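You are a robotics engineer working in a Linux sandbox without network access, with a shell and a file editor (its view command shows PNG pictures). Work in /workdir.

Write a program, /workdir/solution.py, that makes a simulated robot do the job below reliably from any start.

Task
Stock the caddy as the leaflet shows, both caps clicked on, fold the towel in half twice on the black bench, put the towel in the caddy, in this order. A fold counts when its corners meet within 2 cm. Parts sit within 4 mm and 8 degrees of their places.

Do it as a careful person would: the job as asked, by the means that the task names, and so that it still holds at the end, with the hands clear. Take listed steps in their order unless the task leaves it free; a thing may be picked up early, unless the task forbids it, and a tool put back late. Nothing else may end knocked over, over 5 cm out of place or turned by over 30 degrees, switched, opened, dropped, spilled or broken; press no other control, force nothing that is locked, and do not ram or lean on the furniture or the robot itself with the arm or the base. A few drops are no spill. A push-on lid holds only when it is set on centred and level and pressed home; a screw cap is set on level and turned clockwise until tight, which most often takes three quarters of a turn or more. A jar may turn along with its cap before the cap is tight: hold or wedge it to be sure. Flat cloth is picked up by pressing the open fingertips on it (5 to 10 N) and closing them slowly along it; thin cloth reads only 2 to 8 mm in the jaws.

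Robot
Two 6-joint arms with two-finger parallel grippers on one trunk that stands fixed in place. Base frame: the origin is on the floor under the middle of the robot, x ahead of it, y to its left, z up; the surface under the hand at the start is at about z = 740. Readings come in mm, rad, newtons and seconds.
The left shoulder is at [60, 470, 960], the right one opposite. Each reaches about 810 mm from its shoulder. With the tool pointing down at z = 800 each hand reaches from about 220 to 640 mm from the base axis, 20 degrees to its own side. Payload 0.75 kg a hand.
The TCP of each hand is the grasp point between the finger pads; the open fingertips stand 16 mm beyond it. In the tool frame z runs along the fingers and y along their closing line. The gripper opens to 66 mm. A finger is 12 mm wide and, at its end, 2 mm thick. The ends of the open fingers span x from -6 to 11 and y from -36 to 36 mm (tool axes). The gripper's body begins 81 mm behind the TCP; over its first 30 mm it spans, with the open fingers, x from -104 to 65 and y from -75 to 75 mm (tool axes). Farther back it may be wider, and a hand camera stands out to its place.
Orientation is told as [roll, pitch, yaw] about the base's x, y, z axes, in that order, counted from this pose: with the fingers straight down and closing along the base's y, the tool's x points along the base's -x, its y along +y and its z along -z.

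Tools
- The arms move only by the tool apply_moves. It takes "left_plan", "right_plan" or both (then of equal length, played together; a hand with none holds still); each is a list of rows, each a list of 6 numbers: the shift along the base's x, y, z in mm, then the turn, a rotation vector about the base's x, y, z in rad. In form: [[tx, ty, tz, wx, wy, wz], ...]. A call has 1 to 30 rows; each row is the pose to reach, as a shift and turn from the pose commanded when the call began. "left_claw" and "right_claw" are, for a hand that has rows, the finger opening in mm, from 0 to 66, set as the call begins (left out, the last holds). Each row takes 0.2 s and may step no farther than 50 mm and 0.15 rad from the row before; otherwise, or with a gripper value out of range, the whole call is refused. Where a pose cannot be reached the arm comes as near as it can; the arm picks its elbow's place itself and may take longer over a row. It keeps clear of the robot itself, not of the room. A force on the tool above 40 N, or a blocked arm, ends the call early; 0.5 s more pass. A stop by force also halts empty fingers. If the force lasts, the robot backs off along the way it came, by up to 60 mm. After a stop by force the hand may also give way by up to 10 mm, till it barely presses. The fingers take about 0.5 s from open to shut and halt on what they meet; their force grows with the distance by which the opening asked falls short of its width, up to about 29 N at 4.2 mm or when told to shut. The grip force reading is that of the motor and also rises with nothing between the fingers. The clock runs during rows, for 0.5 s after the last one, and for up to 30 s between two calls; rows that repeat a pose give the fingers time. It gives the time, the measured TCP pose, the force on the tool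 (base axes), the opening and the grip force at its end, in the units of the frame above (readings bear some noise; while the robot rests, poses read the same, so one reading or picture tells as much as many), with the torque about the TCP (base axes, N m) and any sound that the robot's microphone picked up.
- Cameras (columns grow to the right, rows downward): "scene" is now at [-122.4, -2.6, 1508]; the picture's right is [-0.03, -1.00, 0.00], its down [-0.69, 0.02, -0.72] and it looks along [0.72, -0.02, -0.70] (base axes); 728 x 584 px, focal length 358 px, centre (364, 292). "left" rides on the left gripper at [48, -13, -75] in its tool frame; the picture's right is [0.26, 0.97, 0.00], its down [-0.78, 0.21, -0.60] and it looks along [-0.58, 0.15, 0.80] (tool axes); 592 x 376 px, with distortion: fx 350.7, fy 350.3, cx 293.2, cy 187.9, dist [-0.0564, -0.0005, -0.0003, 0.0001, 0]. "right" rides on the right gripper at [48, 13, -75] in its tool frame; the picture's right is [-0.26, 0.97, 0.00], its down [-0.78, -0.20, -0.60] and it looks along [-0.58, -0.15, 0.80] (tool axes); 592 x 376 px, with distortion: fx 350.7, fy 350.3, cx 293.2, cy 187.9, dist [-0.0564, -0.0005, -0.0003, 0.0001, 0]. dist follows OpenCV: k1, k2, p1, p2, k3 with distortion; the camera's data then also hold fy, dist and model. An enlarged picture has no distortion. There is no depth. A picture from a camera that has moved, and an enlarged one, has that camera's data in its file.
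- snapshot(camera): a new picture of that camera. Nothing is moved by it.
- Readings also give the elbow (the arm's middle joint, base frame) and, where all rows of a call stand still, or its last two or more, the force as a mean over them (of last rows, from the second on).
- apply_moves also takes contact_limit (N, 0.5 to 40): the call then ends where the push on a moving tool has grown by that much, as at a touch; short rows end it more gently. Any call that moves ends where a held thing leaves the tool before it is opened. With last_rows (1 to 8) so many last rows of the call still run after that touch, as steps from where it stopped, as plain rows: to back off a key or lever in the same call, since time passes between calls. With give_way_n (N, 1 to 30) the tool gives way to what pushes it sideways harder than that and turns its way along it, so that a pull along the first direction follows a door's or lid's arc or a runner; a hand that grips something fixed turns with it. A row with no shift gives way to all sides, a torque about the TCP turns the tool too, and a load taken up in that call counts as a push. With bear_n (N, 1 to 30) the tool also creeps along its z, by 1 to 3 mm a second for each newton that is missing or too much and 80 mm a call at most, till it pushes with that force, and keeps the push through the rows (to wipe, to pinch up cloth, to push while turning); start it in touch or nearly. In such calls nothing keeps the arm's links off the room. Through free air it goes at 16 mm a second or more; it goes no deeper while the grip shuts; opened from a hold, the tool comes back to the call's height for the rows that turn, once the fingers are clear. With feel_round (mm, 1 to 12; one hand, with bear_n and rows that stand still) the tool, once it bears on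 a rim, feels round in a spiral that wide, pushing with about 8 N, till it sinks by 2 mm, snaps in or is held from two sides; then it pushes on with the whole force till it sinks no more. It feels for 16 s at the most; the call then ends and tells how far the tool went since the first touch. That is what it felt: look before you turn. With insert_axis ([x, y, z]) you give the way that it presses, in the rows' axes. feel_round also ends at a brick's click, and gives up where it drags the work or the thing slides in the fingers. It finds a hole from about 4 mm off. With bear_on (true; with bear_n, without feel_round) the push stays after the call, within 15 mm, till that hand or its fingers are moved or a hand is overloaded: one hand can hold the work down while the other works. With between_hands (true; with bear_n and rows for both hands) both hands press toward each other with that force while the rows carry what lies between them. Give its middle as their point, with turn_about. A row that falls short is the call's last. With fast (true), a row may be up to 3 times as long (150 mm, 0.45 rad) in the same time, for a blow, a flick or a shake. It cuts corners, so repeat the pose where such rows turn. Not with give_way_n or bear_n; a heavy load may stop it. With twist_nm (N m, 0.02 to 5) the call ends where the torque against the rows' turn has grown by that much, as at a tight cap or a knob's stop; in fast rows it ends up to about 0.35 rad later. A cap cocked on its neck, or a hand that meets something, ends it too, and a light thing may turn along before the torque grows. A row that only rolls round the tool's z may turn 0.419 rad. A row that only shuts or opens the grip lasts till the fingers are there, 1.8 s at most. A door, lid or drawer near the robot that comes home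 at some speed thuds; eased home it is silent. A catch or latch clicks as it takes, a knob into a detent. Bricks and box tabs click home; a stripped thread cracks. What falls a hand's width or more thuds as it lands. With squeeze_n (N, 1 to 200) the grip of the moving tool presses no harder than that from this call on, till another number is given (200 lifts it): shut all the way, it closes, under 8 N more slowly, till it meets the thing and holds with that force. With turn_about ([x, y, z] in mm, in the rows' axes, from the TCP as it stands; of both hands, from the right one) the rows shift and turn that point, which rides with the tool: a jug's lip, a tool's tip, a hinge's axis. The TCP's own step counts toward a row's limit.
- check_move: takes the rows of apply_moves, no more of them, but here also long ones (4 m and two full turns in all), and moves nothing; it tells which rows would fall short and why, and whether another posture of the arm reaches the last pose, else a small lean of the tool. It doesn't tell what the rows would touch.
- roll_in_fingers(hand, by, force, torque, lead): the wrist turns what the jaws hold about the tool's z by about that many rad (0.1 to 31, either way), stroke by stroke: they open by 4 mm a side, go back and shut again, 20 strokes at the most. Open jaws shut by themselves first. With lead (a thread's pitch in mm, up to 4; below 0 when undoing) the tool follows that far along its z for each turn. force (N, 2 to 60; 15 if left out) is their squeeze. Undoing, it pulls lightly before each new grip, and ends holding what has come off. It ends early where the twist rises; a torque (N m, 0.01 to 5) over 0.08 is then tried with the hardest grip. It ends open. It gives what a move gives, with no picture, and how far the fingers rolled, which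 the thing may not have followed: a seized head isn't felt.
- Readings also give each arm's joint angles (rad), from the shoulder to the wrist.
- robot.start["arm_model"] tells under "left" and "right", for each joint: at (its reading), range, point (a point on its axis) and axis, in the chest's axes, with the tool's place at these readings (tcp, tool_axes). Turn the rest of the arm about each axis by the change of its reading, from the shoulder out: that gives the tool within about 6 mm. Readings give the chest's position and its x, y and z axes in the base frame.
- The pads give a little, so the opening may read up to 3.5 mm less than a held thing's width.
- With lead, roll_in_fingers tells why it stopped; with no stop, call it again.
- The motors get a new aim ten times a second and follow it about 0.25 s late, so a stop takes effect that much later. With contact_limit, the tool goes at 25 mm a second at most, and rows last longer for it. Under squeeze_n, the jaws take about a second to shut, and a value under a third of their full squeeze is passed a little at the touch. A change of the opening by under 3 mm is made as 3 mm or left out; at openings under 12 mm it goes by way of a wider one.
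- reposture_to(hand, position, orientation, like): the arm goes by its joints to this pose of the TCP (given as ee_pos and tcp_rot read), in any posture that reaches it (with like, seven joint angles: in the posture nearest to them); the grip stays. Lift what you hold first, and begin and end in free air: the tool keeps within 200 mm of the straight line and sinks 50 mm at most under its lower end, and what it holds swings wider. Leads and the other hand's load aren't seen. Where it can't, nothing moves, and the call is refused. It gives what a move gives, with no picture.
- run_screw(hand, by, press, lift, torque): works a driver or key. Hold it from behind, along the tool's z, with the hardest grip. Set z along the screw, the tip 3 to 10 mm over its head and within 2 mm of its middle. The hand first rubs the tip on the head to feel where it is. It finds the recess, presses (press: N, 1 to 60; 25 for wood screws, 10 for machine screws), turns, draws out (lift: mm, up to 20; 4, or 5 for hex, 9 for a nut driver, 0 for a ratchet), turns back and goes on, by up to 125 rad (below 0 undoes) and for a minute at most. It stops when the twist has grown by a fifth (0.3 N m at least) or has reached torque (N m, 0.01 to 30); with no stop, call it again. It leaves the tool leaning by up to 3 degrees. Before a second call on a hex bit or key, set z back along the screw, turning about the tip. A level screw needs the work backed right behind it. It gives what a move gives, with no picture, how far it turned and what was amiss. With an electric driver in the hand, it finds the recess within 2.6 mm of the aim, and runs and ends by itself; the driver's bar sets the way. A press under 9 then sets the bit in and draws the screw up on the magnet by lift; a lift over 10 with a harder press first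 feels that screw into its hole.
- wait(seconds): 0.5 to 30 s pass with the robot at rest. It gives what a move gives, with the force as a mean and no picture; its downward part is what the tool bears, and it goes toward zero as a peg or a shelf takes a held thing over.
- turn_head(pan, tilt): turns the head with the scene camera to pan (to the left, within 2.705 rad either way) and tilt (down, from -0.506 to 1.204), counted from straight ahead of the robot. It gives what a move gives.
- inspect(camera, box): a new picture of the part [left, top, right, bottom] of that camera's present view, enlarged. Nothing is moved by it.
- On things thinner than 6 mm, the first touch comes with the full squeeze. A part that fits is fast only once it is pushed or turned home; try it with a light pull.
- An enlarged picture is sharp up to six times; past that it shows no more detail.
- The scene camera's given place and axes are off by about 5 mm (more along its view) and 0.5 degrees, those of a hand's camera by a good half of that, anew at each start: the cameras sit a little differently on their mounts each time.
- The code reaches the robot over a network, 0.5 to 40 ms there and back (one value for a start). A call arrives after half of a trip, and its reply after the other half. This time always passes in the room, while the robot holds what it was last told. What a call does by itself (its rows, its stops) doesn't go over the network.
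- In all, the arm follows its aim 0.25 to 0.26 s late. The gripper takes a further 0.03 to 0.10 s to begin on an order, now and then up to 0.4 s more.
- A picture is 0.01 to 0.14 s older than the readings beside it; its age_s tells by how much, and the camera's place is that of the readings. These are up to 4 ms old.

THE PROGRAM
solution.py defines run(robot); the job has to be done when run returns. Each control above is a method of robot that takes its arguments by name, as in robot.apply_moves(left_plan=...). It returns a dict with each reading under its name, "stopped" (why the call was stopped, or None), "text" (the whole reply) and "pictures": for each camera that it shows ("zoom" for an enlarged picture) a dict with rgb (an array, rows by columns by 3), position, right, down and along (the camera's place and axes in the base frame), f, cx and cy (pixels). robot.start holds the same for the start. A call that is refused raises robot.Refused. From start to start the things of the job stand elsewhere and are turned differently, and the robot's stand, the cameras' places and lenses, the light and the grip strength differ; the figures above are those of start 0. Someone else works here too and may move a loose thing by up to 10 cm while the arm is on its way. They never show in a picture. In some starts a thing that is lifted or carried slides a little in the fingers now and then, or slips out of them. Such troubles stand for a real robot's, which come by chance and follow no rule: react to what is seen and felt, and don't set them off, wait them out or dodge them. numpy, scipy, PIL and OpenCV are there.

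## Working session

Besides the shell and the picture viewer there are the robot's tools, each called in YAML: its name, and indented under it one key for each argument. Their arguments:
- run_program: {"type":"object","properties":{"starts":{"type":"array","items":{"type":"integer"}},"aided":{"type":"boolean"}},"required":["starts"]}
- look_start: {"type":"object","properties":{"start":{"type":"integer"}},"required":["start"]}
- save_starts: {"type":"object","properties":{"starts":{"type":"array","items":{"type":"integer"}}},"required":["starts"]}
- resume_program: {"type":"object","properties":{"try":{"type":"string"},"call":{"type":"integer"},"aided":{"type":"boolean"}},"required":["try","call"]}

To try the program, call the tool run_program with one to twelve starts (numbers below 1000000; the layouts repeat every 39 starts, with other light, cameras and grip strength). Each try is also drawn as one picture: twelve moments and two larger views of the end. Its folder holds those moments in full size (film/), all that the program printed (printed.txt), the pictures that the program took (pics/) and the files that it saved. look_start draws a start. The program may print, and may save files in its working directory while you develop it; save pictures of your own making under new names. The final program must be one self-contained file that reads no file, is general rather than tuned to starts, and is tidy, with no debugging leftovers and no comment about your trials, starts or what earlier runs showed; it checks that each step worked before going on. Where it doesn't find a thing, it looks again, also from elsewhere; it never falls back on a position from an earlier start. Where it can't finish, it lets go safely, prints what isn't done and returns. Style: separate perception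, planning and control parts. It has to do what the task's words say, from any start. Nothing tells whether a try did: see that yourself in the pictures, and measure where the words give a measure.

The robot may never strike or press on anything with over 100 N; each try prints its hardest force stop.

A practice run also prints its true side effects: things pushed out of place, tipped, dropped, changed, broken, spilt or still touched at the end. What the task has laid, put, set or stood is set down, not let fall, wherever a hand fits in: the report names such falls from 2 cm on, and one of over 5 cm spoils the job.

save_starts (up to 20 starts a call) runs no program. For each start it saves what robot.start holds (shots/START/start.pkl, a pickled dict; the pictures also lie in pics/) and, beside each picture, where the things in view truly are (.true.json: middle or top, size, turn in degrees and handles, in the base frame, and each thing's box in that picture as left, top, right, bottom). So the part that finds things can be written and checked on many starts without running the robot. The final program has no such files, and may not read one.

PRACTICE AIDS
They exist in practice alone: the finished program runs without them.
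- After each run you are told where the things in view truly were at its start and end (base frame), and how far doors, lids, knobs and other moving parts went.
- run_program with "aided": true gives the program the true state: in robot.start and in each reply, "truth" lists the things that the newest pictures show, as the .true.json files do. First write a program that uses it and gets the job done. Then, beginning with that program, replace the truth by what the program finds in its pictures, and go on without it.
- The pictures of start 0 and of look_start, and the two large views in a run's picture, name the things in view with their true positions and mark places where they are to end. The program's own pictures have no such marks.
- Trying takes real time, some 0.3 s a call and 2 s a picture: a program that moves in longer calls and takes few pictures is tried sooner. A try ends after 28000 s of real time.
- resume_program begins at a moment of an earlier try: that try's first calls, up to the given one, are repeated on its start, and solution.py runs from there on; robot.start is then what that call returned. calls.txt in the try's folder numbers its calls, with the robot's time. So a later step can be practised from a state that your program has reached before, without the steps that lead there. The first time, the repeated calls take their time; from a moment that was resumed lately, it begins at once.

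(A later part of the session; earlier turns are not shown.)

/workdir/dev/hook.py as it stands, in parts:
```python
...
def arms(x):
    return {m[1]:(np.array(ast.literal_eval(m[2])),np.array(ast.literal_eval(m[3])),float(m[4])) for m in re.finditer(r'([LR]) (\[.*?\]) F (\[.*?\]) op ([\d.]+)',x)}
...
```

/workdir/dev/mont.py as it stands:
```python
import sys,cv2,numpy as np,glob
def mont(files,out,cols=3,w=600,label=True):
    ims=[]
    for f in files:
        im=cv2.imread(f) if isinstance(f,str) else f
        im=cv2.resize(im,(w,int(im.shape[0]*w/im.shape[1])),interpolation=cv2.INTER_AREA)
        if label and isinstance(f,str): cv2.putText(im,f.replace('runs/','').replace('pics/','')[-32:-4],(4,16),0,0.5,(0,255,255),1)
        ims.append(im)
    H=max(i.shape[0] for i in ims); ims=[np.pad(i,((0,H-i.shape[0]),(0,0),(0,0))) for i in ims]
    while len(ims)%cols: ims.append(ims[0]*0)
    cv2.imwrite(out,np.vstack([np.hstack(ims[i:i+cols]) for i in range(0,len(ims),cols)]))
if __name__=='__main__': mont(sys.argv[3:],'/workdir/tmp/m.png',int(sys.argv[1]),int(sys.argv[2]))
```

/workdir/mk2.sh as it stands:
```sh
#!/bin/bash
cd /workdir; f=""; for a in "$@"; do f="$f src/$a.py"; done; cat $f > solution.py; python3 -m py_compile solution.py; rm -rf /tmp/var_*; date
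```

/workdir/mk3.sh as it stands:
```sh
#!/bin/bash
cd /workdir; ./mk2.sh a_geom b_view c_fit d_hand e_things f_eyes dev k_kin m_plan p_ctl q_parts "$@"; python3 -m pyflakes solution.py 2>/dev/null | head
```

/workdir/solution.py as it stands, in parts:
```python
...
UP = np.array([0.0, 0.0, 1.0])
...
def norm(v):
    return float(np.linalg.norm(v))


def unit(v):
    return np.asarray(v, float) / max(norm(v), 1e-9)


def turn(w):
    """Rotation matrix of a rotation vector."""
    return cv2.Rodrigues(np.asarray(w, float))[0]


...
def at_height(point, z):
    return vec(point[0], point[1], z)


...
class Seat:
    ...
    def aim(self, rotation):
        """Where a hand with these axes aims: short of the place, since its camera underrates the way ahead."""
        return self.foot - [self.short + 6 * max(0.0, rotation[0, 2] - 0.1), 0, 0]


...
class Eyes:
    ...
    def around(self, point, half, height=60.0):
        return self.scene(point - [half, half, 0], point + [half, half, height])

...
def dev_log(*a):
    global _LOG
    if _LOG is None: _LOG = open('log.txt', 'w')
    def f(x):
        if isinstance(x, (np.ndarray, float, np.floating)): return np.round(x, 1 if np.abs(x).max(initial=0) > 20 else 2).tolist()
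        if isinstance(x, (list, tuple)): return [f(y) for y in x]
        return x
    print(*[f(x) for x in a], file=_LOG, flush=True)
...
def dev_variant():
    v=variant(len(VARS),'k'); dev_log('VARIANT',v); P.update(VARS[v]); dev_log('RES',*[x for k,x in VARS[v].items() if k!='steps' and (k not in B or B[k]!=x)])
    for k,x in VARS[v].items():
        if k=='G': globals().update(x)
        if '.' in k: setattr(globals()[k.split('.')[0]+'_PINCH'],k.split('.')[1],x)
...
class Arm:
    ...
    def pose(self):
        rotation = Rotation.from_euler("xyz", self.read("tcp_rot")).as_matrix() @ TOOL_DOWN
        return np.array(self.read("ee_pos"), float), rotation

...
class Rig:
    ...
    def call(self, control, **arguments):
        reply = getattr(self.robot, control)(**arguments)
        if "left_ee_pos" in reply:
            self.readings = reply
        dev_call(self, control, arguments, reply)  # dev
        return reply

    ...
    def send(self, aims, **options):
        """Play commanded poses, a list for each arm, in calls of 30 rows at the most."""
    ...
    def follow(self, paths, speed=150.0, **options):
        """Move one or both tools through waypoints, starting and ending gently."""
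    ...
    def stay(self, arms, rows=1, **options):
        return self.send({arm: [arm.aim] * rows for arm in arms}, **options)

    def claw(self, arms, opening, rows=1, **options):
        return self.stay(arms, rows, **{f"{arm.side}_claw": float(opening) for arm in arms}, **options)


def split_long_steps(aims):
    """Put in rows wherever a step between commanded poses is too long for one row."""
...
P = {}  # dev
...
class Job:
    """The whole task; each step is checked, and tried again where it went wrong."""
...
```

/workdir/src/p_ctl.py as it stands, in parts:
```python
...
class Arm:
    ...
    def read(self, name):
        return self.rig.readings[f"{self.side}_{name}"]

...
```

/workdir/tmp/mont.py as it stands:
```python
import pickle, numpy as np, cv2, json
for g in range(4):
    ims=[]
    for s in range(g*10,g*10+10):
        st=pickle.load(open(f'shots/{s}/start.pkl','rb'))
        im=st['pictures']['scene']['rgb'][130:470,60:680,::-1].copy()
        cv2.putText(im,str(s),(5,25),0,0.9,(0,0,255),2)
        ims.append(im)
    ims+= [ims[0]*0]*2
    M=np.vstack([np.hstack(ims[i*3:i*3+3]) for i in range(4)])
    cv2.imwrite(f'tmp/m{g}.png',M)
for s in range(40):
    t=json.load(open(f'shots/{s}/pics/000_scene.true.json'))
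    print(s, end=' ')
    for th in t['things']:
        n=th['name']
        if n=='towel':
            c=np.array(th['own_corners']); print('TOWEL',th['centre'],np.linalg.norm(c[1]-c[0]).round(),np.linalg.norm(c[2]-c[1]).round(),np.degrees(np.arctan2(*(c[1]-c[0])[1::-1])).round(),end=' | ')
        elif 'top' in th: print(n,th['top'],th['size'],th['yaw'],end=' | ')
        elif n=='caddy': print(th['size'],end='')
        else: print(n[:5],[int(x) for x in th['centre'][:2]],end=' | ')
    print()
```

```bash
cd /workdir && sed -n 40,50p runs/099_start48/calls.txt | cut -c1-200; sed -n 44,50p runs/099_start40/calls.txt | cut -c1-200; grep -n -B6 -A8 "RES op 13" runs/097_start4008/log.txt | cut -c1-230;  grep -A12 "^pressed" runs/054_start1/log.txt | head -24 | cut -c1-230; cat src/dev.py; python3 - <<'P'
import sys; sys.argv=['x','50']
import importlib.util,numpy as np
exec(open('/workdir/dev/hook.py').read().split("if __name__")[0])
op1=np.array([d['op1'] for d in rows]); print(len(rows),np.histogram(op1,[-1,1.5,3.3,4.5,5.5,6,6.5,7,7.5,8,9,10,12,99]))
for d in rows:
    if d['op1']>7.4: print(d['r'],d['k'],d['bear'],d['op1'],d['op2'],d['op3'],d['call'])
P
```

```text
40 54.7 s apply_moves
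41 55.6 s apply_moves
42 57.2 s apply_moves
43 62.9 s apply_moves
44 63.8 s apply_moves
45 65.0 s apply_moves
46 65.9 s apply_moves
47 67.2 s apply_moves
48 68.8 s apply_moves
49 70.1 s apply_moves
50 71.4 s apply_moves
44 68.4 s apply_moves
45 69.3 s apply_moves
46 70.9 s apply_moves
47 76.6 s apply_moves
48 77.5 s apply_moves
49 78.7 s apply_moves
50 79.4 s reposture_to
623- # 430 434.1 apply L [396.7, 154.5, 761.4] F [-7.6, 6.2, 8.1] op 54.3 R [404.1, -209.5, 763.4] F [-2.0, -2.1, 2.8] op 53.5  
624- # 431 435.6 apply L [396.7, 154.5, 761.5] F [-4.0, 4.4, 5.5] op 54.3 R [405.2, -208.6, 759.4] F [-3.7, -1.9, 8.2] op 53.2 {'bear_n': 3.0, 'insert_axis': [0.0, 0.0, -1.0]} 
625-pressed [-1.17, 2.28, -1.5] [2.32, 0.96, -3.6]
626- # 432 441.0 apply L [398.1, 153.1, 761.4] F [-2.6, 1.0, 6.3] op 14.3 R [406.9, -208.6, 759.0] F [-0.6, -1.3, 6.5] op 5.9 {'squeeze_n': 6, 'bear_n': 3.0, 'insert_axis': [0.0, 0.0, -1.0], 'left_claw': 0.0, 'right_claw': 0.0} 
627- # 433 442.4 apply L [398.2, 153.1, 761.5] F [-2.1, 2.0, 6.4] op 13.2 R [406.9, -208.6, 759.0] F [-1.1, -0.7, 7.0] op 5.9 {'left_claw': 0.0, 'right_claw': 0.0, 'squeeze_n': 200, 'bear_n': 3.0, 'insert_axis': [0.0, 0.0, -1.0]} 
628- # 434 443.6 apply L [395.9, 154.8, 779.6] F [6.2, -6.5, -4.3] op 13.2 R [403.7, -209.9, 779.5] F [-0.4, 0.5, -5.5] op 5.7  
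629:RES op 13.2 5.7
630- # 435 444.7 apply L [396.9, 153.4, 766.8] F [0.4, -0.7, 3.4] op 13.2 R [406.7, -209.4, 762.5] F [-5.5, -5.0, 3.5] op 5.7  
631- # 436 445.9 apply L [397.2, 153.3, 766.4] F [0.9, -1.5, 2.2] op 53.5 {'left_claw': 54.0} 
632- # 437 447.4 apply L [389.1, 189.7, 788.4] F [4.8, -13.0, -5.0] op 53.7  
633- # 438 448.8 apply L [390.4, 188.7, 823.0] F [0.1, -7.6, -6.5] op 59.7 {'left_claw': 60.0} 
634- # 439 450.1 apply R [411.4, -206.3, 764.3] F [-0.7, -0.6, 1.7] op 54.3 {'right_claw': 54.0} 
635- # 440 451.7 apply R [403.6, -252.9, 783.1] F [6.6, 6.5, -5.5] op 54.3  
636- # 441 453.0 apply R [406.0, -257.8, 818.6] F [0.5, -0.2, -5.0] op 60.2 {'right_claw': 60.0} 
637- # 442 458.0 apply L [337.6, 481.7, 1028.4] F [0.7, -1.0, -4.9] op 59.4  
pressed [3.14, -3.85, -3.1] [2.9, 2.18, -3.3]
 # 45 155.6 apply L [436.9, 143.7, 760.0] F [-2.4, 3.5, 8.1] op 4.8 R [442.3, -197.6, 759.8] F [-3.3, -2.6, 7.8] op 14.7 {'squeeze_n': 6, 'bear_n': 5, 'insert_axis': [0.0, 0.0, -1.0], 'left_claw': 0.0, 'right_claw': 0.0} 
 # 46 157.0 apply L [436.9, 143.7, 760.0] F [-2.8, 2.8, 8.0] op 3.6 R [442.3, -197.8, 759.9] F [-4.1, -3.0, 8.3] op 8.4 {'left_claw': 0.0, 'right_claw': 0.0, 'squeeze_n': 200, 'bear_n': 5, 'insert_axis': [0.0, 0.0, -1.0]} 
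 # 47 158.3 apply L [433.5, 147.2, 777.2] F [-0.4, 0.7, -3.9] op 3.6 R [439.9, -199.2, 779.1] F [-0.9, 0.0, -4.8] op 6.9  
RES op 3.6 6.9
 # 48 159.0 repos L [438.4, 143.1, 784.0] F [1.4, -1.0, -4.2] op 3.6 {'hand': 'left'} 
 # 49 159.7 repos R [444.1, -196.3, 783.6] F [-0.1, 1.2, -5.7] op 6.9 {'hand': 'right'} 
 # 50 163.7 apply L [517.0, 330.4, 904.3] F [7.1, -5.2, -3.1] op 3.9 R [512.3, -24.4, 900.2] F [-8.6, -11.8, -0.2] op 4.5  
 # 51 167.3 apply L [365.2, 331.2, 761.0] F [3.0, -1.9, 5.1] op 3.9 R [364.6, -26.8, 761.3] F [1.0, 2.0, 4.5] op 4.5  
 # 52 168.4 apply R [364.5, -26.7, 761.4] F [1.0, 3.6, 5.4] op 23.7 {'right_claw': 24.0} 
 # 53 170.1 apply R [322.8, -60.6, 792.8] F [3.4, 17.8, -5.4] op 24.6  
 # 54 171.5 apply R [319.7, -52.5, 829.1] F [2.1, 6.9, -7.5] op 59.4 {'right_claw': 60.0} 
 # 55 172.6 apply L [362.4, 331.1, 759.4] F [1.4, -1.6, 1.3] op 24.0 {'left_claw': 24.0} 
import json, pickle, time, os
_LOG = None
TRUTH = []
def dev_log(*a):
    global _LOG
    if _LOG is None: _LOG = open('log.txt', 'w')
    def f(x):
        if isinstance(x, (np.ndarray, float, np.floating)): return np.round(x, 1 if np.abs(x).max(initial=0) > 20 else 2).tolist()
        if isinstance(x, (list, tuple)): return [f(y) for y in x]
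        return x
    print(*[f(x) for x in a], file=_LOG, flush=True)
def dev_call(rig, control, arguments, reply):
    rig.calls += 1
    if 'truth' in reply: TRUTH[:] = reply['truth']
    if 'left_ee_pos' in reply:
        extra = [l for l in reply['text'].split('\n') if not l.startswith(('left_', 'right_', 'chest', 'head', 'time', 'left j', 'right j', 'stops so'))]
        opts = {k: v for k, v in arguments.items() if not k.endswith('plan') and k not in ('like', 'position', 'orientation')}
        hs = [h for h in SIDES if h + '_plan' in arguments or arguments.get('hand') == h]
        dev_log(' #', rig.calls, reply['time_s'], control[:5], *[x for h in hs for x in (h[0].upper(), reply[h + '_ee_pos'], 'F', reply[h + '_force'], 'op', reply[h + '_opening'])], opts or '', extra or '')
    for name, pic in reply.get('pictures', {}).items():
        os.makedirs('p', exist_ok=True)
        cv2.imwrite(f'p/{rig.calls:03d}_{name}.png', pic['rgb'][:, :, ::-1])
        d = {k: np.asarray(v).tolist() for k, v in pic.items() if k != 'rgb'}
        d['readings'] = {k: v for k, v in rig.readings.items() if k.startswith(('left_', 'right_'))}
        d['camera'] = arguments.get('camera'); d['truth'] = reply.get('truth')
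        json.dump(d, open(f'p/{rig.calls:03d}_{name}.json', 'w'))
def truth(name, key=None): return [t for t in TRUTH if t['name'] == name and (key is None or key in t)]
def variant(n, tag):
    for i in range(999):
        try: os.makedirs(f'/tmp/var_{tag}/{i}'); return i % n
        except FileExistsError: pass
def dev_zoom(rig, pts):
    c = rig.robot.start['pictures'].get('scene') or rig.call('snapshot', camera='scene')['pictures']['scene']
    d = np.array(pts, float) - c['position']; z = d @ c['along']
    u = np.stack([c['cx'] + c['f'] * (d @ c['right']) / z, c['cy'] + c['f'] * (d @ c['down']) / z], -1)
    rig.call('inspect', camera='scene', box=[int(x) for x in (*np.maximum(u.min(0), 0), *np.minimum(u.max(0), (728, 584)))])

NAMES={'brush':'round brush','red tape':'red tape roll','blue tape':'blue tape roll','bag roll':'waste bag roll','cap':'peg cap'}
def dev_near(kind,p):
    T=truth(NAMES[kind.name],'centre')
    if not T: return None,None
    t=min(T,key=lambda t:norm((np.array(t['centre'])-p)[:2])); return at_height(t['centre'],t['centre'][2]-t['size'][2]/2),t['tilt']
def dev_part(tag,arm,s,guess):
    f,tilt=dev_near(s.kind,s.foot)
    dev_log(tag,s.kind.name,s.foot,'d',s.foot-guess,'q',s.share,s.contrast,s.seen,'tilt',round(np.degrees(s.pose.tilt),1),*(('ERR',s.foot-f,tilt) if f is not None else ()))
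def dev_held(arm,view,s):
    p=view.tool.inverse()@s.pose
    dev_log('held',s.kind.name,p.origin,'d',p.origin-arm.held.pose.origin,'dax',np.degrees(p.axes[:,2]-arm.held.pose.axes[:,2]),'q',s.share,s.contrast,s.seen,'true',*dev_near(s.kind,s.foot))
def dev_caddy(tag,s,guess=None):
    if s is None: return
    t=truth('caddy','top')
    dev_log(tag,s.foot,'yaw',round(np.degrees(heading(s.pose.axes[:,0])),1),'tilt',round(np.degrees(s.pose.tilt),1),'q',s.share,s.contrast,s.seen,*(('d',s.pose(THICK_PEG)-guess(THICK_PEG)) if guess else ()),*(('true',t[0]['top'],t[0]['yaw']) if t else ()))
def dev_true(seat):
    t=truth('caddy','top')
    if not t: return
    P=Pose(at_height(t[0]['top'],740),turn(np.radians(t[0]['yaw']+90)*UP)); f,tilt=dev_near(seat.kind,P(seat.foot))
    if f is not None: dev_log('true miss',P.inverse()(f)-seat.foot,tilt)
def dev_leaflet(rig):
    dev_zoom(rig,[[700,-100,740],[700,-600,740],[850,-100,1020],[850,-600,1020]]); dev_log('LEAFLET',rig.calls)
def dev_corners():
    t=truth('towel'); return np.array(t[0]['own_corners']) if t else None
def dev_spread(C): return round(max(norm((a-b)[:2]) for a in C for b in C))
def dev_towel(t):
    dev_log('towel',t.middle,t.length,t.width,round(t.area/402/297,2),'corners',*[t.corner(a,b)[:2] for a,b in((-1,1),(-1,-1),(1,-1),(1,1))],'true',dev_corners())
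def dev_hang(rig,arm,c):
    dev_zoom(rig,[c+[-120,170,0],c+[-120,-170,0],c+[200,170,300],c+[200,-170,300]])
    C=dev_corners()
    if C is not None: dev_log('hang',arm.opening,(C-arm.pose()[0]).round())
def dev_bench(rig): dev_zoom(rig,[[200,550,740],[200,-550,740],[800,550,800],[800,-550,800]]); dev_log('PICF',rig.calls)
def dev_variant():
    v=variant(len(VARS),'k'); dev_log('VARIANT',v); P.update(VARS[v]); dev_log('RES',*[x for k,x in VARS[v].items() if k!='steps' and (k not in B or B[k]!=x)])
    for k,x in VARS[v].items():
        if k=='G': globals().update(x)
        if '.' in k: setattr(globals()[k.split('.')[0]+'_PINCH'],k.split('.')[1],x)
def dev_rep(tag,rig,flip=False):
    H=dev_corners(); dev_log('PIC'+tag,rig.calls)
    if H is not None: dev_log('RES',tag,dev_spread(H),((H-H[1])@turn(np.pi*flip*UP))[[0,2,3],:2].round())
def dev_step(name,job):
    rig=job.rig; D=dev_corners()
    if name==LEAFLET[-1].name: t=job.stocker.towel; dev_log('RES stocked',round(rig.readings['time_s']),round(t.length),round(t.width))
    if 'first' in name and D is not None: dev_log('RES F1',(D[3]-D[0])[:2],(D[2]-D[1])[:2]); dev_log('PIC1',rig.calls)
    if 'second' in name: dev_rep('2',rig)
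    if 'in the caddy' in name: dev_rep('3',rig,True)
def dev_dump(tag,**k):
    import types
    v=k['view']; P_=lambda p:(p.origin,p.axes); t=truth('caddy','top'); seat=k['seat']; f,tilt=dev_near(seat.kind,k['part'].origin)
    d=dict(eye=v.eye,axes=v.axes,focal=v.focal,centre=v.centre,bend=v.bend,size=v.size,rgb=v.rgb.astype(np.float16),hidden=v.hidden>0,filled=[LEAFLET.index(s) for s in k['filled']],seat=LEAFLET.index(seat),caddy=P_(k['caddy']),prior=P_(k['prior']),part=P_(k['part']),true=t,foot=f)
    if seat.kind is BRUSH: os.makedirs(tag,exist_ok=True); pickle.dump(d,open(f'{tag}/{len(os.listdir(tag)):02d}.pkl','wb'))
def dev_fallen(s):
    T=truth(NAMES[s.kind.name],'centre'); c=s.pose(s.kind.solid.middle); t=min(T,key=lambda t:norm(np.array(t['centre'])-c),default=None)
    dev_log('fallen',s.kind.name,c,'axis',s.pose.axes[:,2],'q',s.share,s.contrast,s.seen,*(('true',t['centre'],t['tilt']) if t else ()))
def dev_land(tag,fo,end):
    fo.eyes.hand(fo.rig.left); n=fo.rig.calls; fo.eyes.around(at_height(end,BENCH)+[0,50,0],150,40); C=dev_corners()
    if C is not None: dev_log('LAND',tag,n,(C-C[1])[[0,2,3]].round(),end-C[1])
438 (array([  5,   1,   5, 199,  72,  28,  25,  12,   9,  24,  22,  21,  15]), array([-1. ,  1.5,  3.3,  4.5,  5.5,  6. ,  6.5,  7. ,  7.5,  8. ,  9. , 10. , 12. , 99. ]))
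054_1 R 5.0 14.7 8.4 6.9 43
062_506 R 3.5 9.4 4.6 4.6 381
063_1 R 3.5 7.8 7.8 3.9 46
063_23 L 3.5 9.1 7.0 6.6 63
063_66 R 3.5 12.1 4.2 4.2 42
063_76 L 3.5 9.5 5.1 4.3 53
064_37 R 3.5 11.4 4.0 4.0 51
064_66 R 3.5 9.4 4.1 4.1 42
064_76 L 3.5 11.1 4.6 4.6 51
065_1 R 3.5 10.2 4.2 4.2 46
065_27 R 3.5 11.8 4.2 4.2 39
065_48 L 3.5 7.5 7.5 4.2 41
066_37 R 3.5 9.7 4.2 4.2 50
068_1001 R 3.5 13.1 4.4 4.3 448
068_1004 R 3.5 9.0 9.0 4.3 425
070_1001 R 3.5 11.3 4.2 4.2 399
070_12 L 3.5 8.1 7.8 4.3 502
070_21 L 3.5 14.0 9.4 8.3 396
070_28 L 3.5 7.8 7.5 4.2 418
070_5 R 3.5 8.0 8.0 4.2 415
070_6 R 3.5 10.4 4.2 4.1 392
071_1 R 3.5 10.5 4.2 4.2 47
071_66 R 3.5 7.8 7.8 4.1 41
071_76 L 3.5 9.5 5.1 4.9 60
072_37 L 3.5 8.1 8.1 4.4 52
072_37 R 3.5 8.6 8.6 4.2 52
072_48 R 6.5 10.6 4.3 4.2 86
072_66 R 3.5 7.7 7.7 4.1 41
072_76 L 3.5 11.9 4.6 4.6 49
073_26 R 3.0 8.1 8.1 4.4 62
073_28 R 3.0 8.4 8.4 3.9 52
073_29 L 3.0 8.2 8.2 4.5 46
073_32 L 3.0 11.2 4.0 4.0 56
073_9 R 3.0 8.4 8.4 4.2 50
075_2005 R 3.0 8.1 8.1 4.2 466
075_2006 L 3.0 8.3 8.2 4.3 408
075_2010 R 3.0 8.7 8.7 4.2 369
077_2014 L 3.0 8.3 8.3 4.5 401
077_2019 R 3.0 13.8 10.5 3.9 439
077_2020 R 3.0 8.0 8.0 4.2 396
079_2001 L 3.0 11.3 4.4 4.2 385
079_2021 R 3.0 8.1 7.8 4.4 395
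079_2022 R 3.0 9.2 4.8 4.8 389
079_2025 R 3.0 8.1 8.1 4.4 390
079_2026 L 3.0 11.6 4.3 4.2 372
079_2027 R 3.0 8.1 8.1 4.3 434
079_2028 R 3.0 10.4 4.2 4.2 415
079_2029 R 3.0 8.0 8.0 4.5 386
079_29 R 3.0 10.2 4.5 4.5 409
081_1 R 3.0 12.3 4.2 4.2 44
081_18 R 3.0 10.9 4.3 4.3 46
081_29 L 3.0 9.6 4.5 4.5 47
081_29 R 3.0 9.6 4.3 4.2 47
081_3 R 3.0 9.8 3.9 3.9 44
082_1 R 3.0 8.7 8.4 4.2 44
082_21 R 3.0 9.0 9.0 4.3 58
082_29 L 3.0 10.6 4.5 4.5 47
084_1 R 3.0 9.6 4.2 4.2 434
084_3 L 6.0 10.9 4.3 3.9 422
084_3 R 6.0 12.9 8.2 5.1 422
084_3005 R 3.0 11.9 4.4 4.4 416
084_3006 L 6.0 12.2 5.4 5.0 424
084_3006 R 6.0 15.5 6.8 6.8 424
084_32 L 3.0 11.6 4.0 4.0 397
084_32 R 3.0 12.8 5.6 5.6 397
084_6 R 3.0 12.2 4.2 4.2 367
087_12 R 3.0 7.8 7.8 4.3 51
087_32 L 3.0 8.0 8.0 4.0 54
087_36 R 3.0 8.6 8.6 4.3 50
087_6 R 3.0 9.0 9.0 4.3 48
097_4002 R 3.0 9.0 4.6 4.4 443
097_4005 R 3.0 8.1 8.1 4.3 385
097_4007 L 6.0 13.6 4.3 4.2 532
097_4007 R 6.0 7.8 7.8 3.9 532
097_4008 L 3.0 14.3 13.2 13.2 430
097_4020 R 3.0 8.2 8.2 4.1 427
098_0 L 3.0 9.7 3.9 3.9 57
098_0 R 3.0 9.9 4.1 4.1 57
098_1 L 3.0 7.5 7.5 3.9 45
098_10 R 3.0 9.0 9.0 4.4 56
098_18 L 3.0 9.4 4.7 4.7 47
098_19 L 3.0 10.0 4.0 4.0 53
098_19 R 3.0 8.8 8.8 4.4 53
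098_2 R 3.0 11.3 4.6 4.6 59
098_27 R 3.0 7.8 7.8 4.2 41
099_40 L 3.0 9.9 7.5 7.2 45
099_48 R 3.0 8.2 8.2 8.0 41
099_49 L 3.0 12.2 4.4 4.4 57
099_49 R 3.0 12.5 6.0 4.4 57
099_58 R 3.0 9.7 4.4 4.4 52
099_76 L 3.0 9.7 4.6 4.6 58
```

```bash
cd /workdir && grep -l "unhook" -r bak src runs/06[01]_*/solution.py runs/05[89]_*/solution.py 2>/dev/null | head -3; f=$(grep -l "def unhook" runs/06[01]_*/solution.py runs/05[89]_*/solution.py | tail -1); sed -n '/def unhook/,/^    def [a-t]/p' $f; sed -n '/    def park/,/^    def [a-o,q-z]/p' src/q_parts.py; python3 - <<'P'
import re,glob,ast,numpy as np
D=[]
for r in sorted(glob.glob('/workdir/runs/*_start*')):
    n=int(r.split('/')[-1][:3])
    if n<54: continue
    try: L=[l for l in open(r+'/log.txt').read().split('\n') if l.startswith(' #')]
    except: continue
    for i,l in enumerate(L[:-3]):
        m=re.match(r" # (\d+) \S+ apply ([LR]) (\[.*?\]) F (\[.*?\]) op ([\d.]+) \{'(left|right)_claw': 24.0\}",l)
        if not m: continue
        ps=[re.match(r" # (\d+) \S+ apply ([LR]) (\[.*?\]) F (\[.*?\])",x) for x in L[i:i+3]]
        if not all(p and p[2]==m[2] for p in ps): continue
        p=[np.array(ast.literal_eval(x[3])) for x in ps]; F=[np.array(ast.literal_eval(x[4])) for x in ps]; s=1 if m[2]=='L' else -1
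        first='claw\': 24.0' not in ''.join(L[max(0,i-3):i])
        D.append((r.split('/')[-1],m[2],first,s*(p[1]-p[0])[1],s*(p[2]-p[0])[1],s*F[1][1],s*F[2][1],F[2][2],m[1]))
for f in (True,False):
    a=np.array([d[3:8] for d in D if d[2]==f]); print(f,len(a),np.percentile(a,[0,1,5,50,95,100],axis=0).round(1))
for d in D:
    if d[4]<42: print(*[round(v,1) if isinstance(v,float) else v for v in d])
P
```

```text
bak/v1/x_u.py
bak/v5/x_u.py
bak/v4/x_u.py
    def unhook(self, arm, holder, spot):
        """While the towel tugs at an open hand, pull along its closing line, to peel the cloth off either pad."""
        inward = unit((holder.pose()[0] - spot) * [1, 1, 0])
        for swing in (1.2, -1.2):
            tug = (np.array(arm.read("force")) - holder.read("force")) @ inward
            dev_log("RES tug", tug)  # dev
            if tug < 19:
                return
            axes = arm.chain.reaching(spot, heading(inward) + swing * P.get("sw", 1) * SIDES[arm.side])
            self.guide({arm: [(at_height(spot, BENCH + 30), axes)]}, 100)
            self.guide({arm: [(at_height(spot - far * inward, BENCH + 45), axes) for far in (20, 60)]}, 80)

    def drop(self, arm):
    def park(self, *arms):
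        paths = {arm: self.rise(arm, BENCH + 125) + [(PARK * [1, SIDES[arm.side], 1], TOOL_DOWN)] for arm in arms}
        for arm, path in paths.items():
            if norm(arm.pose()[0] - path[-1][0]) > 25:
                self.rig.travel({arm: path})
            self.rig.anchor(arm, unflip=True)

    def go_over(self, arm, position, rotation, level, **options):
True 218 [[  8.8   5.9 -19.7 -13.7 -11.8]
 [ 33.3  20.1 -19.1  -7.6  -7.2]
 [ 46.9  47.2  -9.3  -6.8  -6.4]
 [ 48.3  49.5  -7.2  -3.1  -5.4]
 [ 49.8  51.7  -2.8  -0.1  -3. ]
 [ 52.6  56.6  -1.8   9.5   4. ]]
False 211 [[ 23.3  23.3 -10.2  -7.9  -7.3]
 [ 46.8  47.   -9.7  -7.6  -7.3]
 [ 47.2  47.8  -9.   -6.4  -6.5]
 [ 48.4  49.6  -4.6  -2.5  -5.5]
 [ 49.5  51.3  -2.8  -0.1  -3.9]
 [ 51.7  53.5  -0.7   1.   -2. ]]
054_start1 R True 33.9 25.8 -17.8 -6.9 -7.5 52
055_start1 R True 8.8 11.5 -7.1 -5.7 -7.1 4
058_start1 R True 36.7 18.9 -19.4 9.5 3.2 2
059_start1 R True 36.7 5.9 -19.4 -0.3 2.8 2
060_start1 R True 36.5 37.3 -19.7 -1.8 4.0 2
077_start2001 L False 23.3 23.3 -3.2 -1.4 -5.0 491
099_start40 L True 26.8 25.8 -17.8 -13.7 -11.8 54
```

```bash
cd /workdir && cat > src/x_hk.py <<'E'
def run(robot):
    dev_variant()
    job=Job(robot); rig=job.rig
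    arm=max(rig.arms.values(),key=lambda a:a.opening); other=min(rig.arms.values(),key=lambda a:a.opening)
    p,a=arm.pose(); out=unit((p-other.pose()[0])*[1,1,0]); side=np.cross(UP,out)
    def look(tag):
        rig.call('snapshot',camera=arm.side); job.eyes.around(at_height(arm.pose()[0],760),90,90); dev_log('PICH',tag,rig.calls-1,rig.calls)
    def state(tag,goal):
        q=arm.pose()[0]; dev_log('RES',tag,'lag',round(norm(goal-q),1),'out',round((q-p)@out),'z',round(q[2]),'F',np.array(arm.read('force')),'other',other.opening,np.array(other.read('force')))
        return norm(goal-q)
    def go(tag,poses,speed=60,**o):
        r=rig.follow({arm:poses},speed,**o)
        if r['stopped']: dev_log('RES stopped',r['stopped'][:60])
        return state(tag,poses[-1][0])
    look('start')
    for s in P['steps']:
        if s[0]=='pull': go(str(s),[(p+s[1]*out+s[2]*UP,a)])
        if s[0]=='claw': rig.claw([arm],s[1],3); state(str(s),arm.aim[0])
        if s[0]=='stay': rig.stay([arm],s[1]); state(str(s),arm.aim[0])
        if s[0]=='tilt':
            go(str(s),[(p+s[1]*out+s[2]*UP,turn(s[3]*side)@a)])
        if s[0]=='roll':
            q,r=arm.aim
            rig.send(split_long_steps({arm:[(q,r@turn([0,0,w])) for w in s[1:]]})); state(str(s),q)
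        if s[0]=='look': look('x')
    look('end')
E
cat > src/x_v.py <<'E'
B={}
VARS=[dict(steps=[('pull',25,0),('pull',38,0),('stay',15),('claw',0),('claw',60),('roll',0.9,-0.9,0.9,-0.9,0),('pull',50,0)])]
E
rm -rf /tmp/var_k; ./mk3.sh r_cloth x_v x_hk_dummy 2>/dev/null; ./mk3.sh r_cloth x_v s_job x_hk; tail -3 solution.py
```

```text
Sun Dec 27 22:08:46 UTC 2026
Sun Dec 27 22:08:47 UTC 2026
            rig.send(split_long_steps({arm:[(q,r@turn([0,0,w])) for w in s[1:]]})); state(str(s),q)
        if s[0]=='look': look('x')
    look('end')
```

resume_program:
  try: "099_start48"
  call: 49
  aided: true

```text
start 48: the program ran to its end; ended at 92 s after 13 calls; force stops 0; side effects: caddy towel is still touched; picture: runs/100_start48/film.png
truly, at the start (base frame, mm): round brush middle [609.0, 299.0, 768.0], turned 67.0 degrees; red tape roll middle [354.0, 438.0, 749.0], turned -143.0 degrees; blue tape roll middle [387.0, 243.0, 749.0], turned 163.0 degrees; waste bag roll middle [280.0, 439.0, 770.0], turned -11.0 degrees; peg cap middle [248.0, 339.0, 748.0], turned 49.0 degrees; peg cap middle [434.0, 389.0, 748.0], turned -149.0 degrees; towel middle [452.0, -9.0, 743.0], its own corners [[294.0, 196.0, 743.0], [305.0, -206.0, 743.0], [602.0, -208.0, 743.0], [591.0, 194.0, 743.0]], 100% lying open; black bench top [514.0, -30.0, 740.0], turned 0.0 degrees; caddy top [360.0, -375.0, 744.0], turned -90.0 degrees; caddy middle [398.0, -375.0, 790.0], turned -90.0 degrees; leaflet middle [714.0, -281.0, 873.0], turned -88.0 degrees
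truly, at the end (base frame, mm): round brush middle [609.0, 299.0, 768.0], turned 67.0 degrees; red tape roll middle [354.0, 438.0, 749.0], turned -143.0 degrees; blue tape roll middle [343.0, 515.0, 749.0], turned 163.0 degrees; waste bag roll middle [280.0, 439.0, 770.0], turned -11.0 degrees; peg cap middle [248.0, 339.0, 748.0], turned 49.0 degrees; peg cap middle [405.0, 515.0, 748.0], turned -149.0 degrees; towel middle [451.0, -57.0, 754.0], its own corners [[314.0, 142.0, 743.0], [379.0, -253.0, 743.0], [528.0, -261.0, 743.0], [563.0, 137.0, 743.0]], 74% lying open; black bench top [514.0, -30.0, 740.0], turned 0.0 degrees; caddy top [360.0, -375.0, 744.0], turned -90.0 degrees; caddy middle [398.0, -375.0, 790.0], turned -90.0 degrees; leaflet middle [714.0, -281.0, 873.0], turned -88.0 degrees
```

resume_program:
  try: "099_start40"
  call: 56
  aided: true

```text
start 40: the program ran to its end; ended at 115 s after 13 calls; force stops 0; side effects: caddy towel is still touched; picture: runs/101_start40/film.png
truly, at the start (base frame, mm): round brush middle [244.0, 275.0, 768.0], turned 168.0 degrees; red tape roll middle [540.0, 407.0, 749.0], turned -113.0 degrees; blue tape roll middle [335.0, 242.0, 749.0], turned -109.0 degrees; waste bag roll middle [310.0, 405.0, 770.0], turned 28.0 degrees; peg cap middle [614.0, 235.0, 748.0], turned -56.0 degrees; peg cap middle [620.0, 350.0, 748.0], turned 21.0 degrees; towel middle [419.0, -24.0, 743.0], its own corners [[274.0, 190.0, 743.0], [261.0, -212.0, 743.0], [557.0, -231.0, 743.0], [571.0, 170.0, 743.0]], 100% lying open; black bench top [514.0, -30.0, 740.0], turned 0.0 degrees; caddy top [360.0, -375.0, 744.0], turned -90.0 degrees; caddy middle [398.0, -375.0, 790.0], turned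 -90.0 degrees
truly, at the end (base frame, mm): round brush middle [244.0, 275.0, 768.0], turned 168.0 degrees; red tape roll middle [406.0, 515.0, 749.0], turned -113.0 degrees; blue tape roll middle [467.0, 515.0, 749.0], turned -109.0 degrees; waste bag roll middle [344.0, 515.0, 770.0], turned 28.0 degrees; peg cap middle [614.0, 235.0, 748.0], turned -56.0 degrees; peg cap middle [620.0, 350.0, 748.0], turned 21.0 degrees; towel middle [375.0, 147.0, 748.0], its own corners [[347.0, 364.0, 743.0], [491.0, -9.0, 743.0], [498.0, -17.0, 748.0], [360.0, 356.0, 749.0]], 48% lying open; black bench top [514.0, -30.0, 740.0], turned 0.0 degrees; caddy middle [398.0, -375.0, 790.0], turned -90.0 degrees
```

```bash
cd /workdir && for d in $(ls -d runs/10[0-9]_*); do echo $d; grep -E "^RES|^PICH" $d/log.txt; done
```

```text
runs/100_start48
RES
PICH start 2 3
RES ('pull', 25, 0) lag 14.4 out 13 z 822 F [7.3, 16.7, -4.9] other 3.8 [-2.6, -6.6, 1.4]
RES ('pull', 38, 0) lag 14.3 out 25 z 821 F [3.7, 19.3, -5.9] other 3.8 [-0.1, -12.0, 1.1]
RES ('stay', 15) lag 25.2 out 26 z 821 F [3.3, 18.9, -5.5] other 3.8 [0.7, -12.1, 1.0]
RES ('claw', 0) lag 19.5 out 31 z 821 F [3.0, 17.5, 0.4] other 3.8 [-0.5, -13.4, 1.1]
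RES ('claw', 60) lag 19.6 out 31 z 821 F [3.9, 17.2, -5.1] other 3.8 [1.3, -13.4, 1.0]
RES ('roll', 0.9, -0.9, 0.9, -0.9, 0) lag 18.3 out 34 z 821 F [-5.3, 13.0, -5.5] other 3.8 [1.2, -14.2, 2.1]
RES ('pull', 50, 0) lag 15.3 out 35 z 818 F [1.1, 19.0, -1.1] other 3.8 [1.1, -15.1, 0.9]
PICH end 12 13
runs/101_start40
RES
PICH start 2 3
RES ('pull', 25, 0) lag 8.9 out 16 z 824 F [1.2, -25.8, -10.6] other 4.3 [0.2, 17.0, 2.8]
RES ('pull', 38, 0) lag 6.5 out 32 z 822 F [2.3, -29.7, -7.7] other 4.3 [0.0, 19.2, 4.6]
RES ('stay', 15) lag 13.5 out 33 z 822 F [2.0, -28.4, -8.4] other 4.3 [-0.7, 21.7, 4.1]
RES ('claw', 0) lag 11.4 out 34 z 823 F [-0.8, -29.0, -4.3] other 4.2 [-1.3, 21.6, 3.2]
RES ('claw', 60) lag 11.6 out 34 z 823 F [0.5, -26.3, -7.0] other 4.3 [-1.0, 20.9, 4.1]
RES ('roll', 0.9, -0.9, 0.9, -0.9, 0) lag 22.7 out 68 z 823 F [1.1, 1.1, 3.9] other 4.3 [1.5, 2.0, 3.4]
RES ('pull', 50, 0) lag 5.5 out 53 z 820 F [2.3, -0.4, -1.8] other 4.3 [1.2, 2.9, 2.9]
PICH end 12 13
```

```bash
cd /workdir && python3 dev/mont.py 4 400 runs/100_start48/p/002_right.png runs/100_start48/p/003_zoom.png runs/100_start48/p/012_right.png runs/100_start48/p/013_zoom.png runs/101_start40/p/002_left.png runs/101_start40/p/003_zoom.png runs/101_start40/p/012_left.png runs/101_start40/p/013_zoom.png; ls runs/100_start48/p
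```

```text
001_scene.json
001_scene.png
002_right.json
002_right.png
003_zoom.json
003_zoom.png
012_right.json
012_right.png
013_zoom.json
013_zoom.png
```

View /workdir/tmp/m.png

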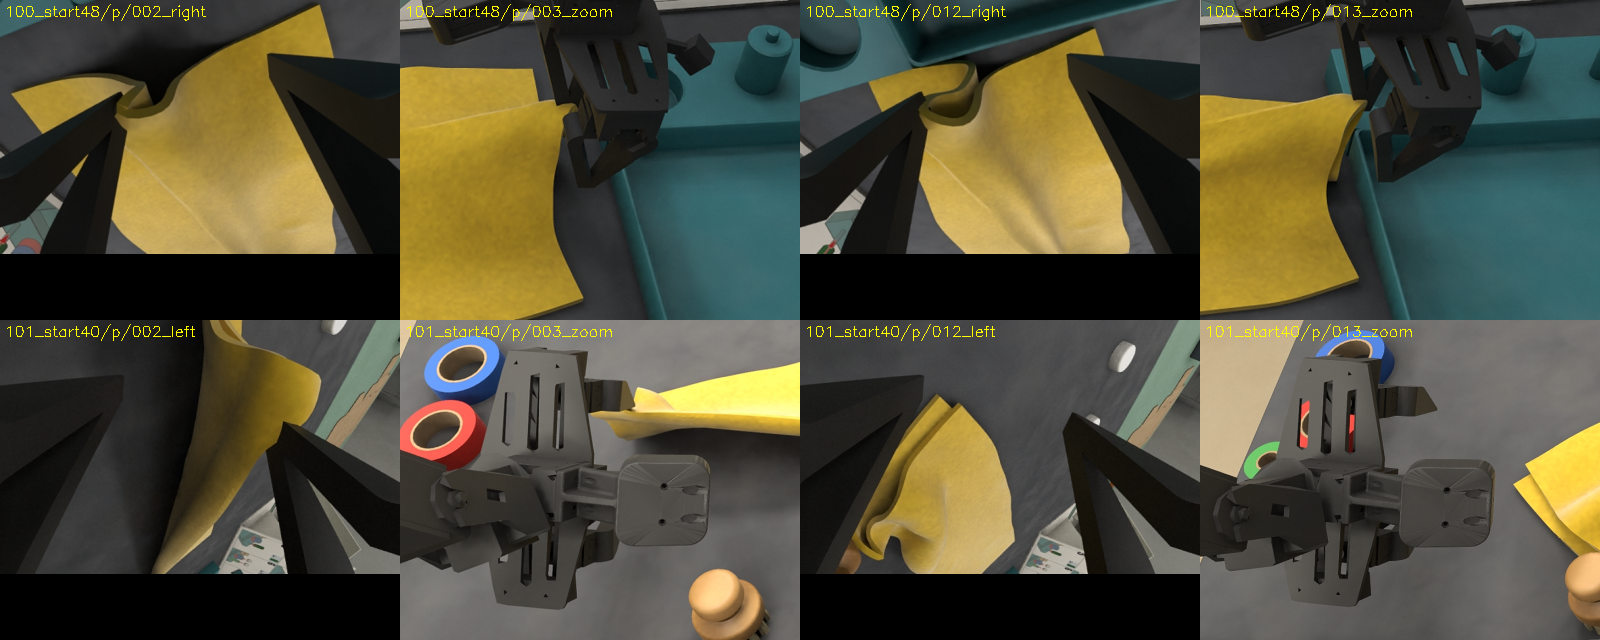

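```bash
cd /workdir && cat > src/x_v.py <<'E'
B={}
VARS=[dict(steps=[('pull',40,-25),('pull',65,-25),('pull',80,-25),('roll',0.9,-0.9,0.9,-0.9,0),('pull',95,-25),('roll',1.4,-1.4,0)]),
dict(steps=[('tilt',30,-25,0.6),('tilt',50,-25,0.9),('tilt',70,-25,0.9),('roll',0.9,-0.9,0.9,-0.9,0)]),
dict(steps=[('pull',25,-25),('pull',40,-25),('roll',0.9,-0.9,0.9,-0.9,0),('pull',60,-25),('roll',1.4,-1.4,0)])]
E
rm -rf /tmp/var_k; ./mk3.sh r_cloth x_v s_job x_hk
```

```text
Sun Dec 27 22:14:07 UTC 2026
```

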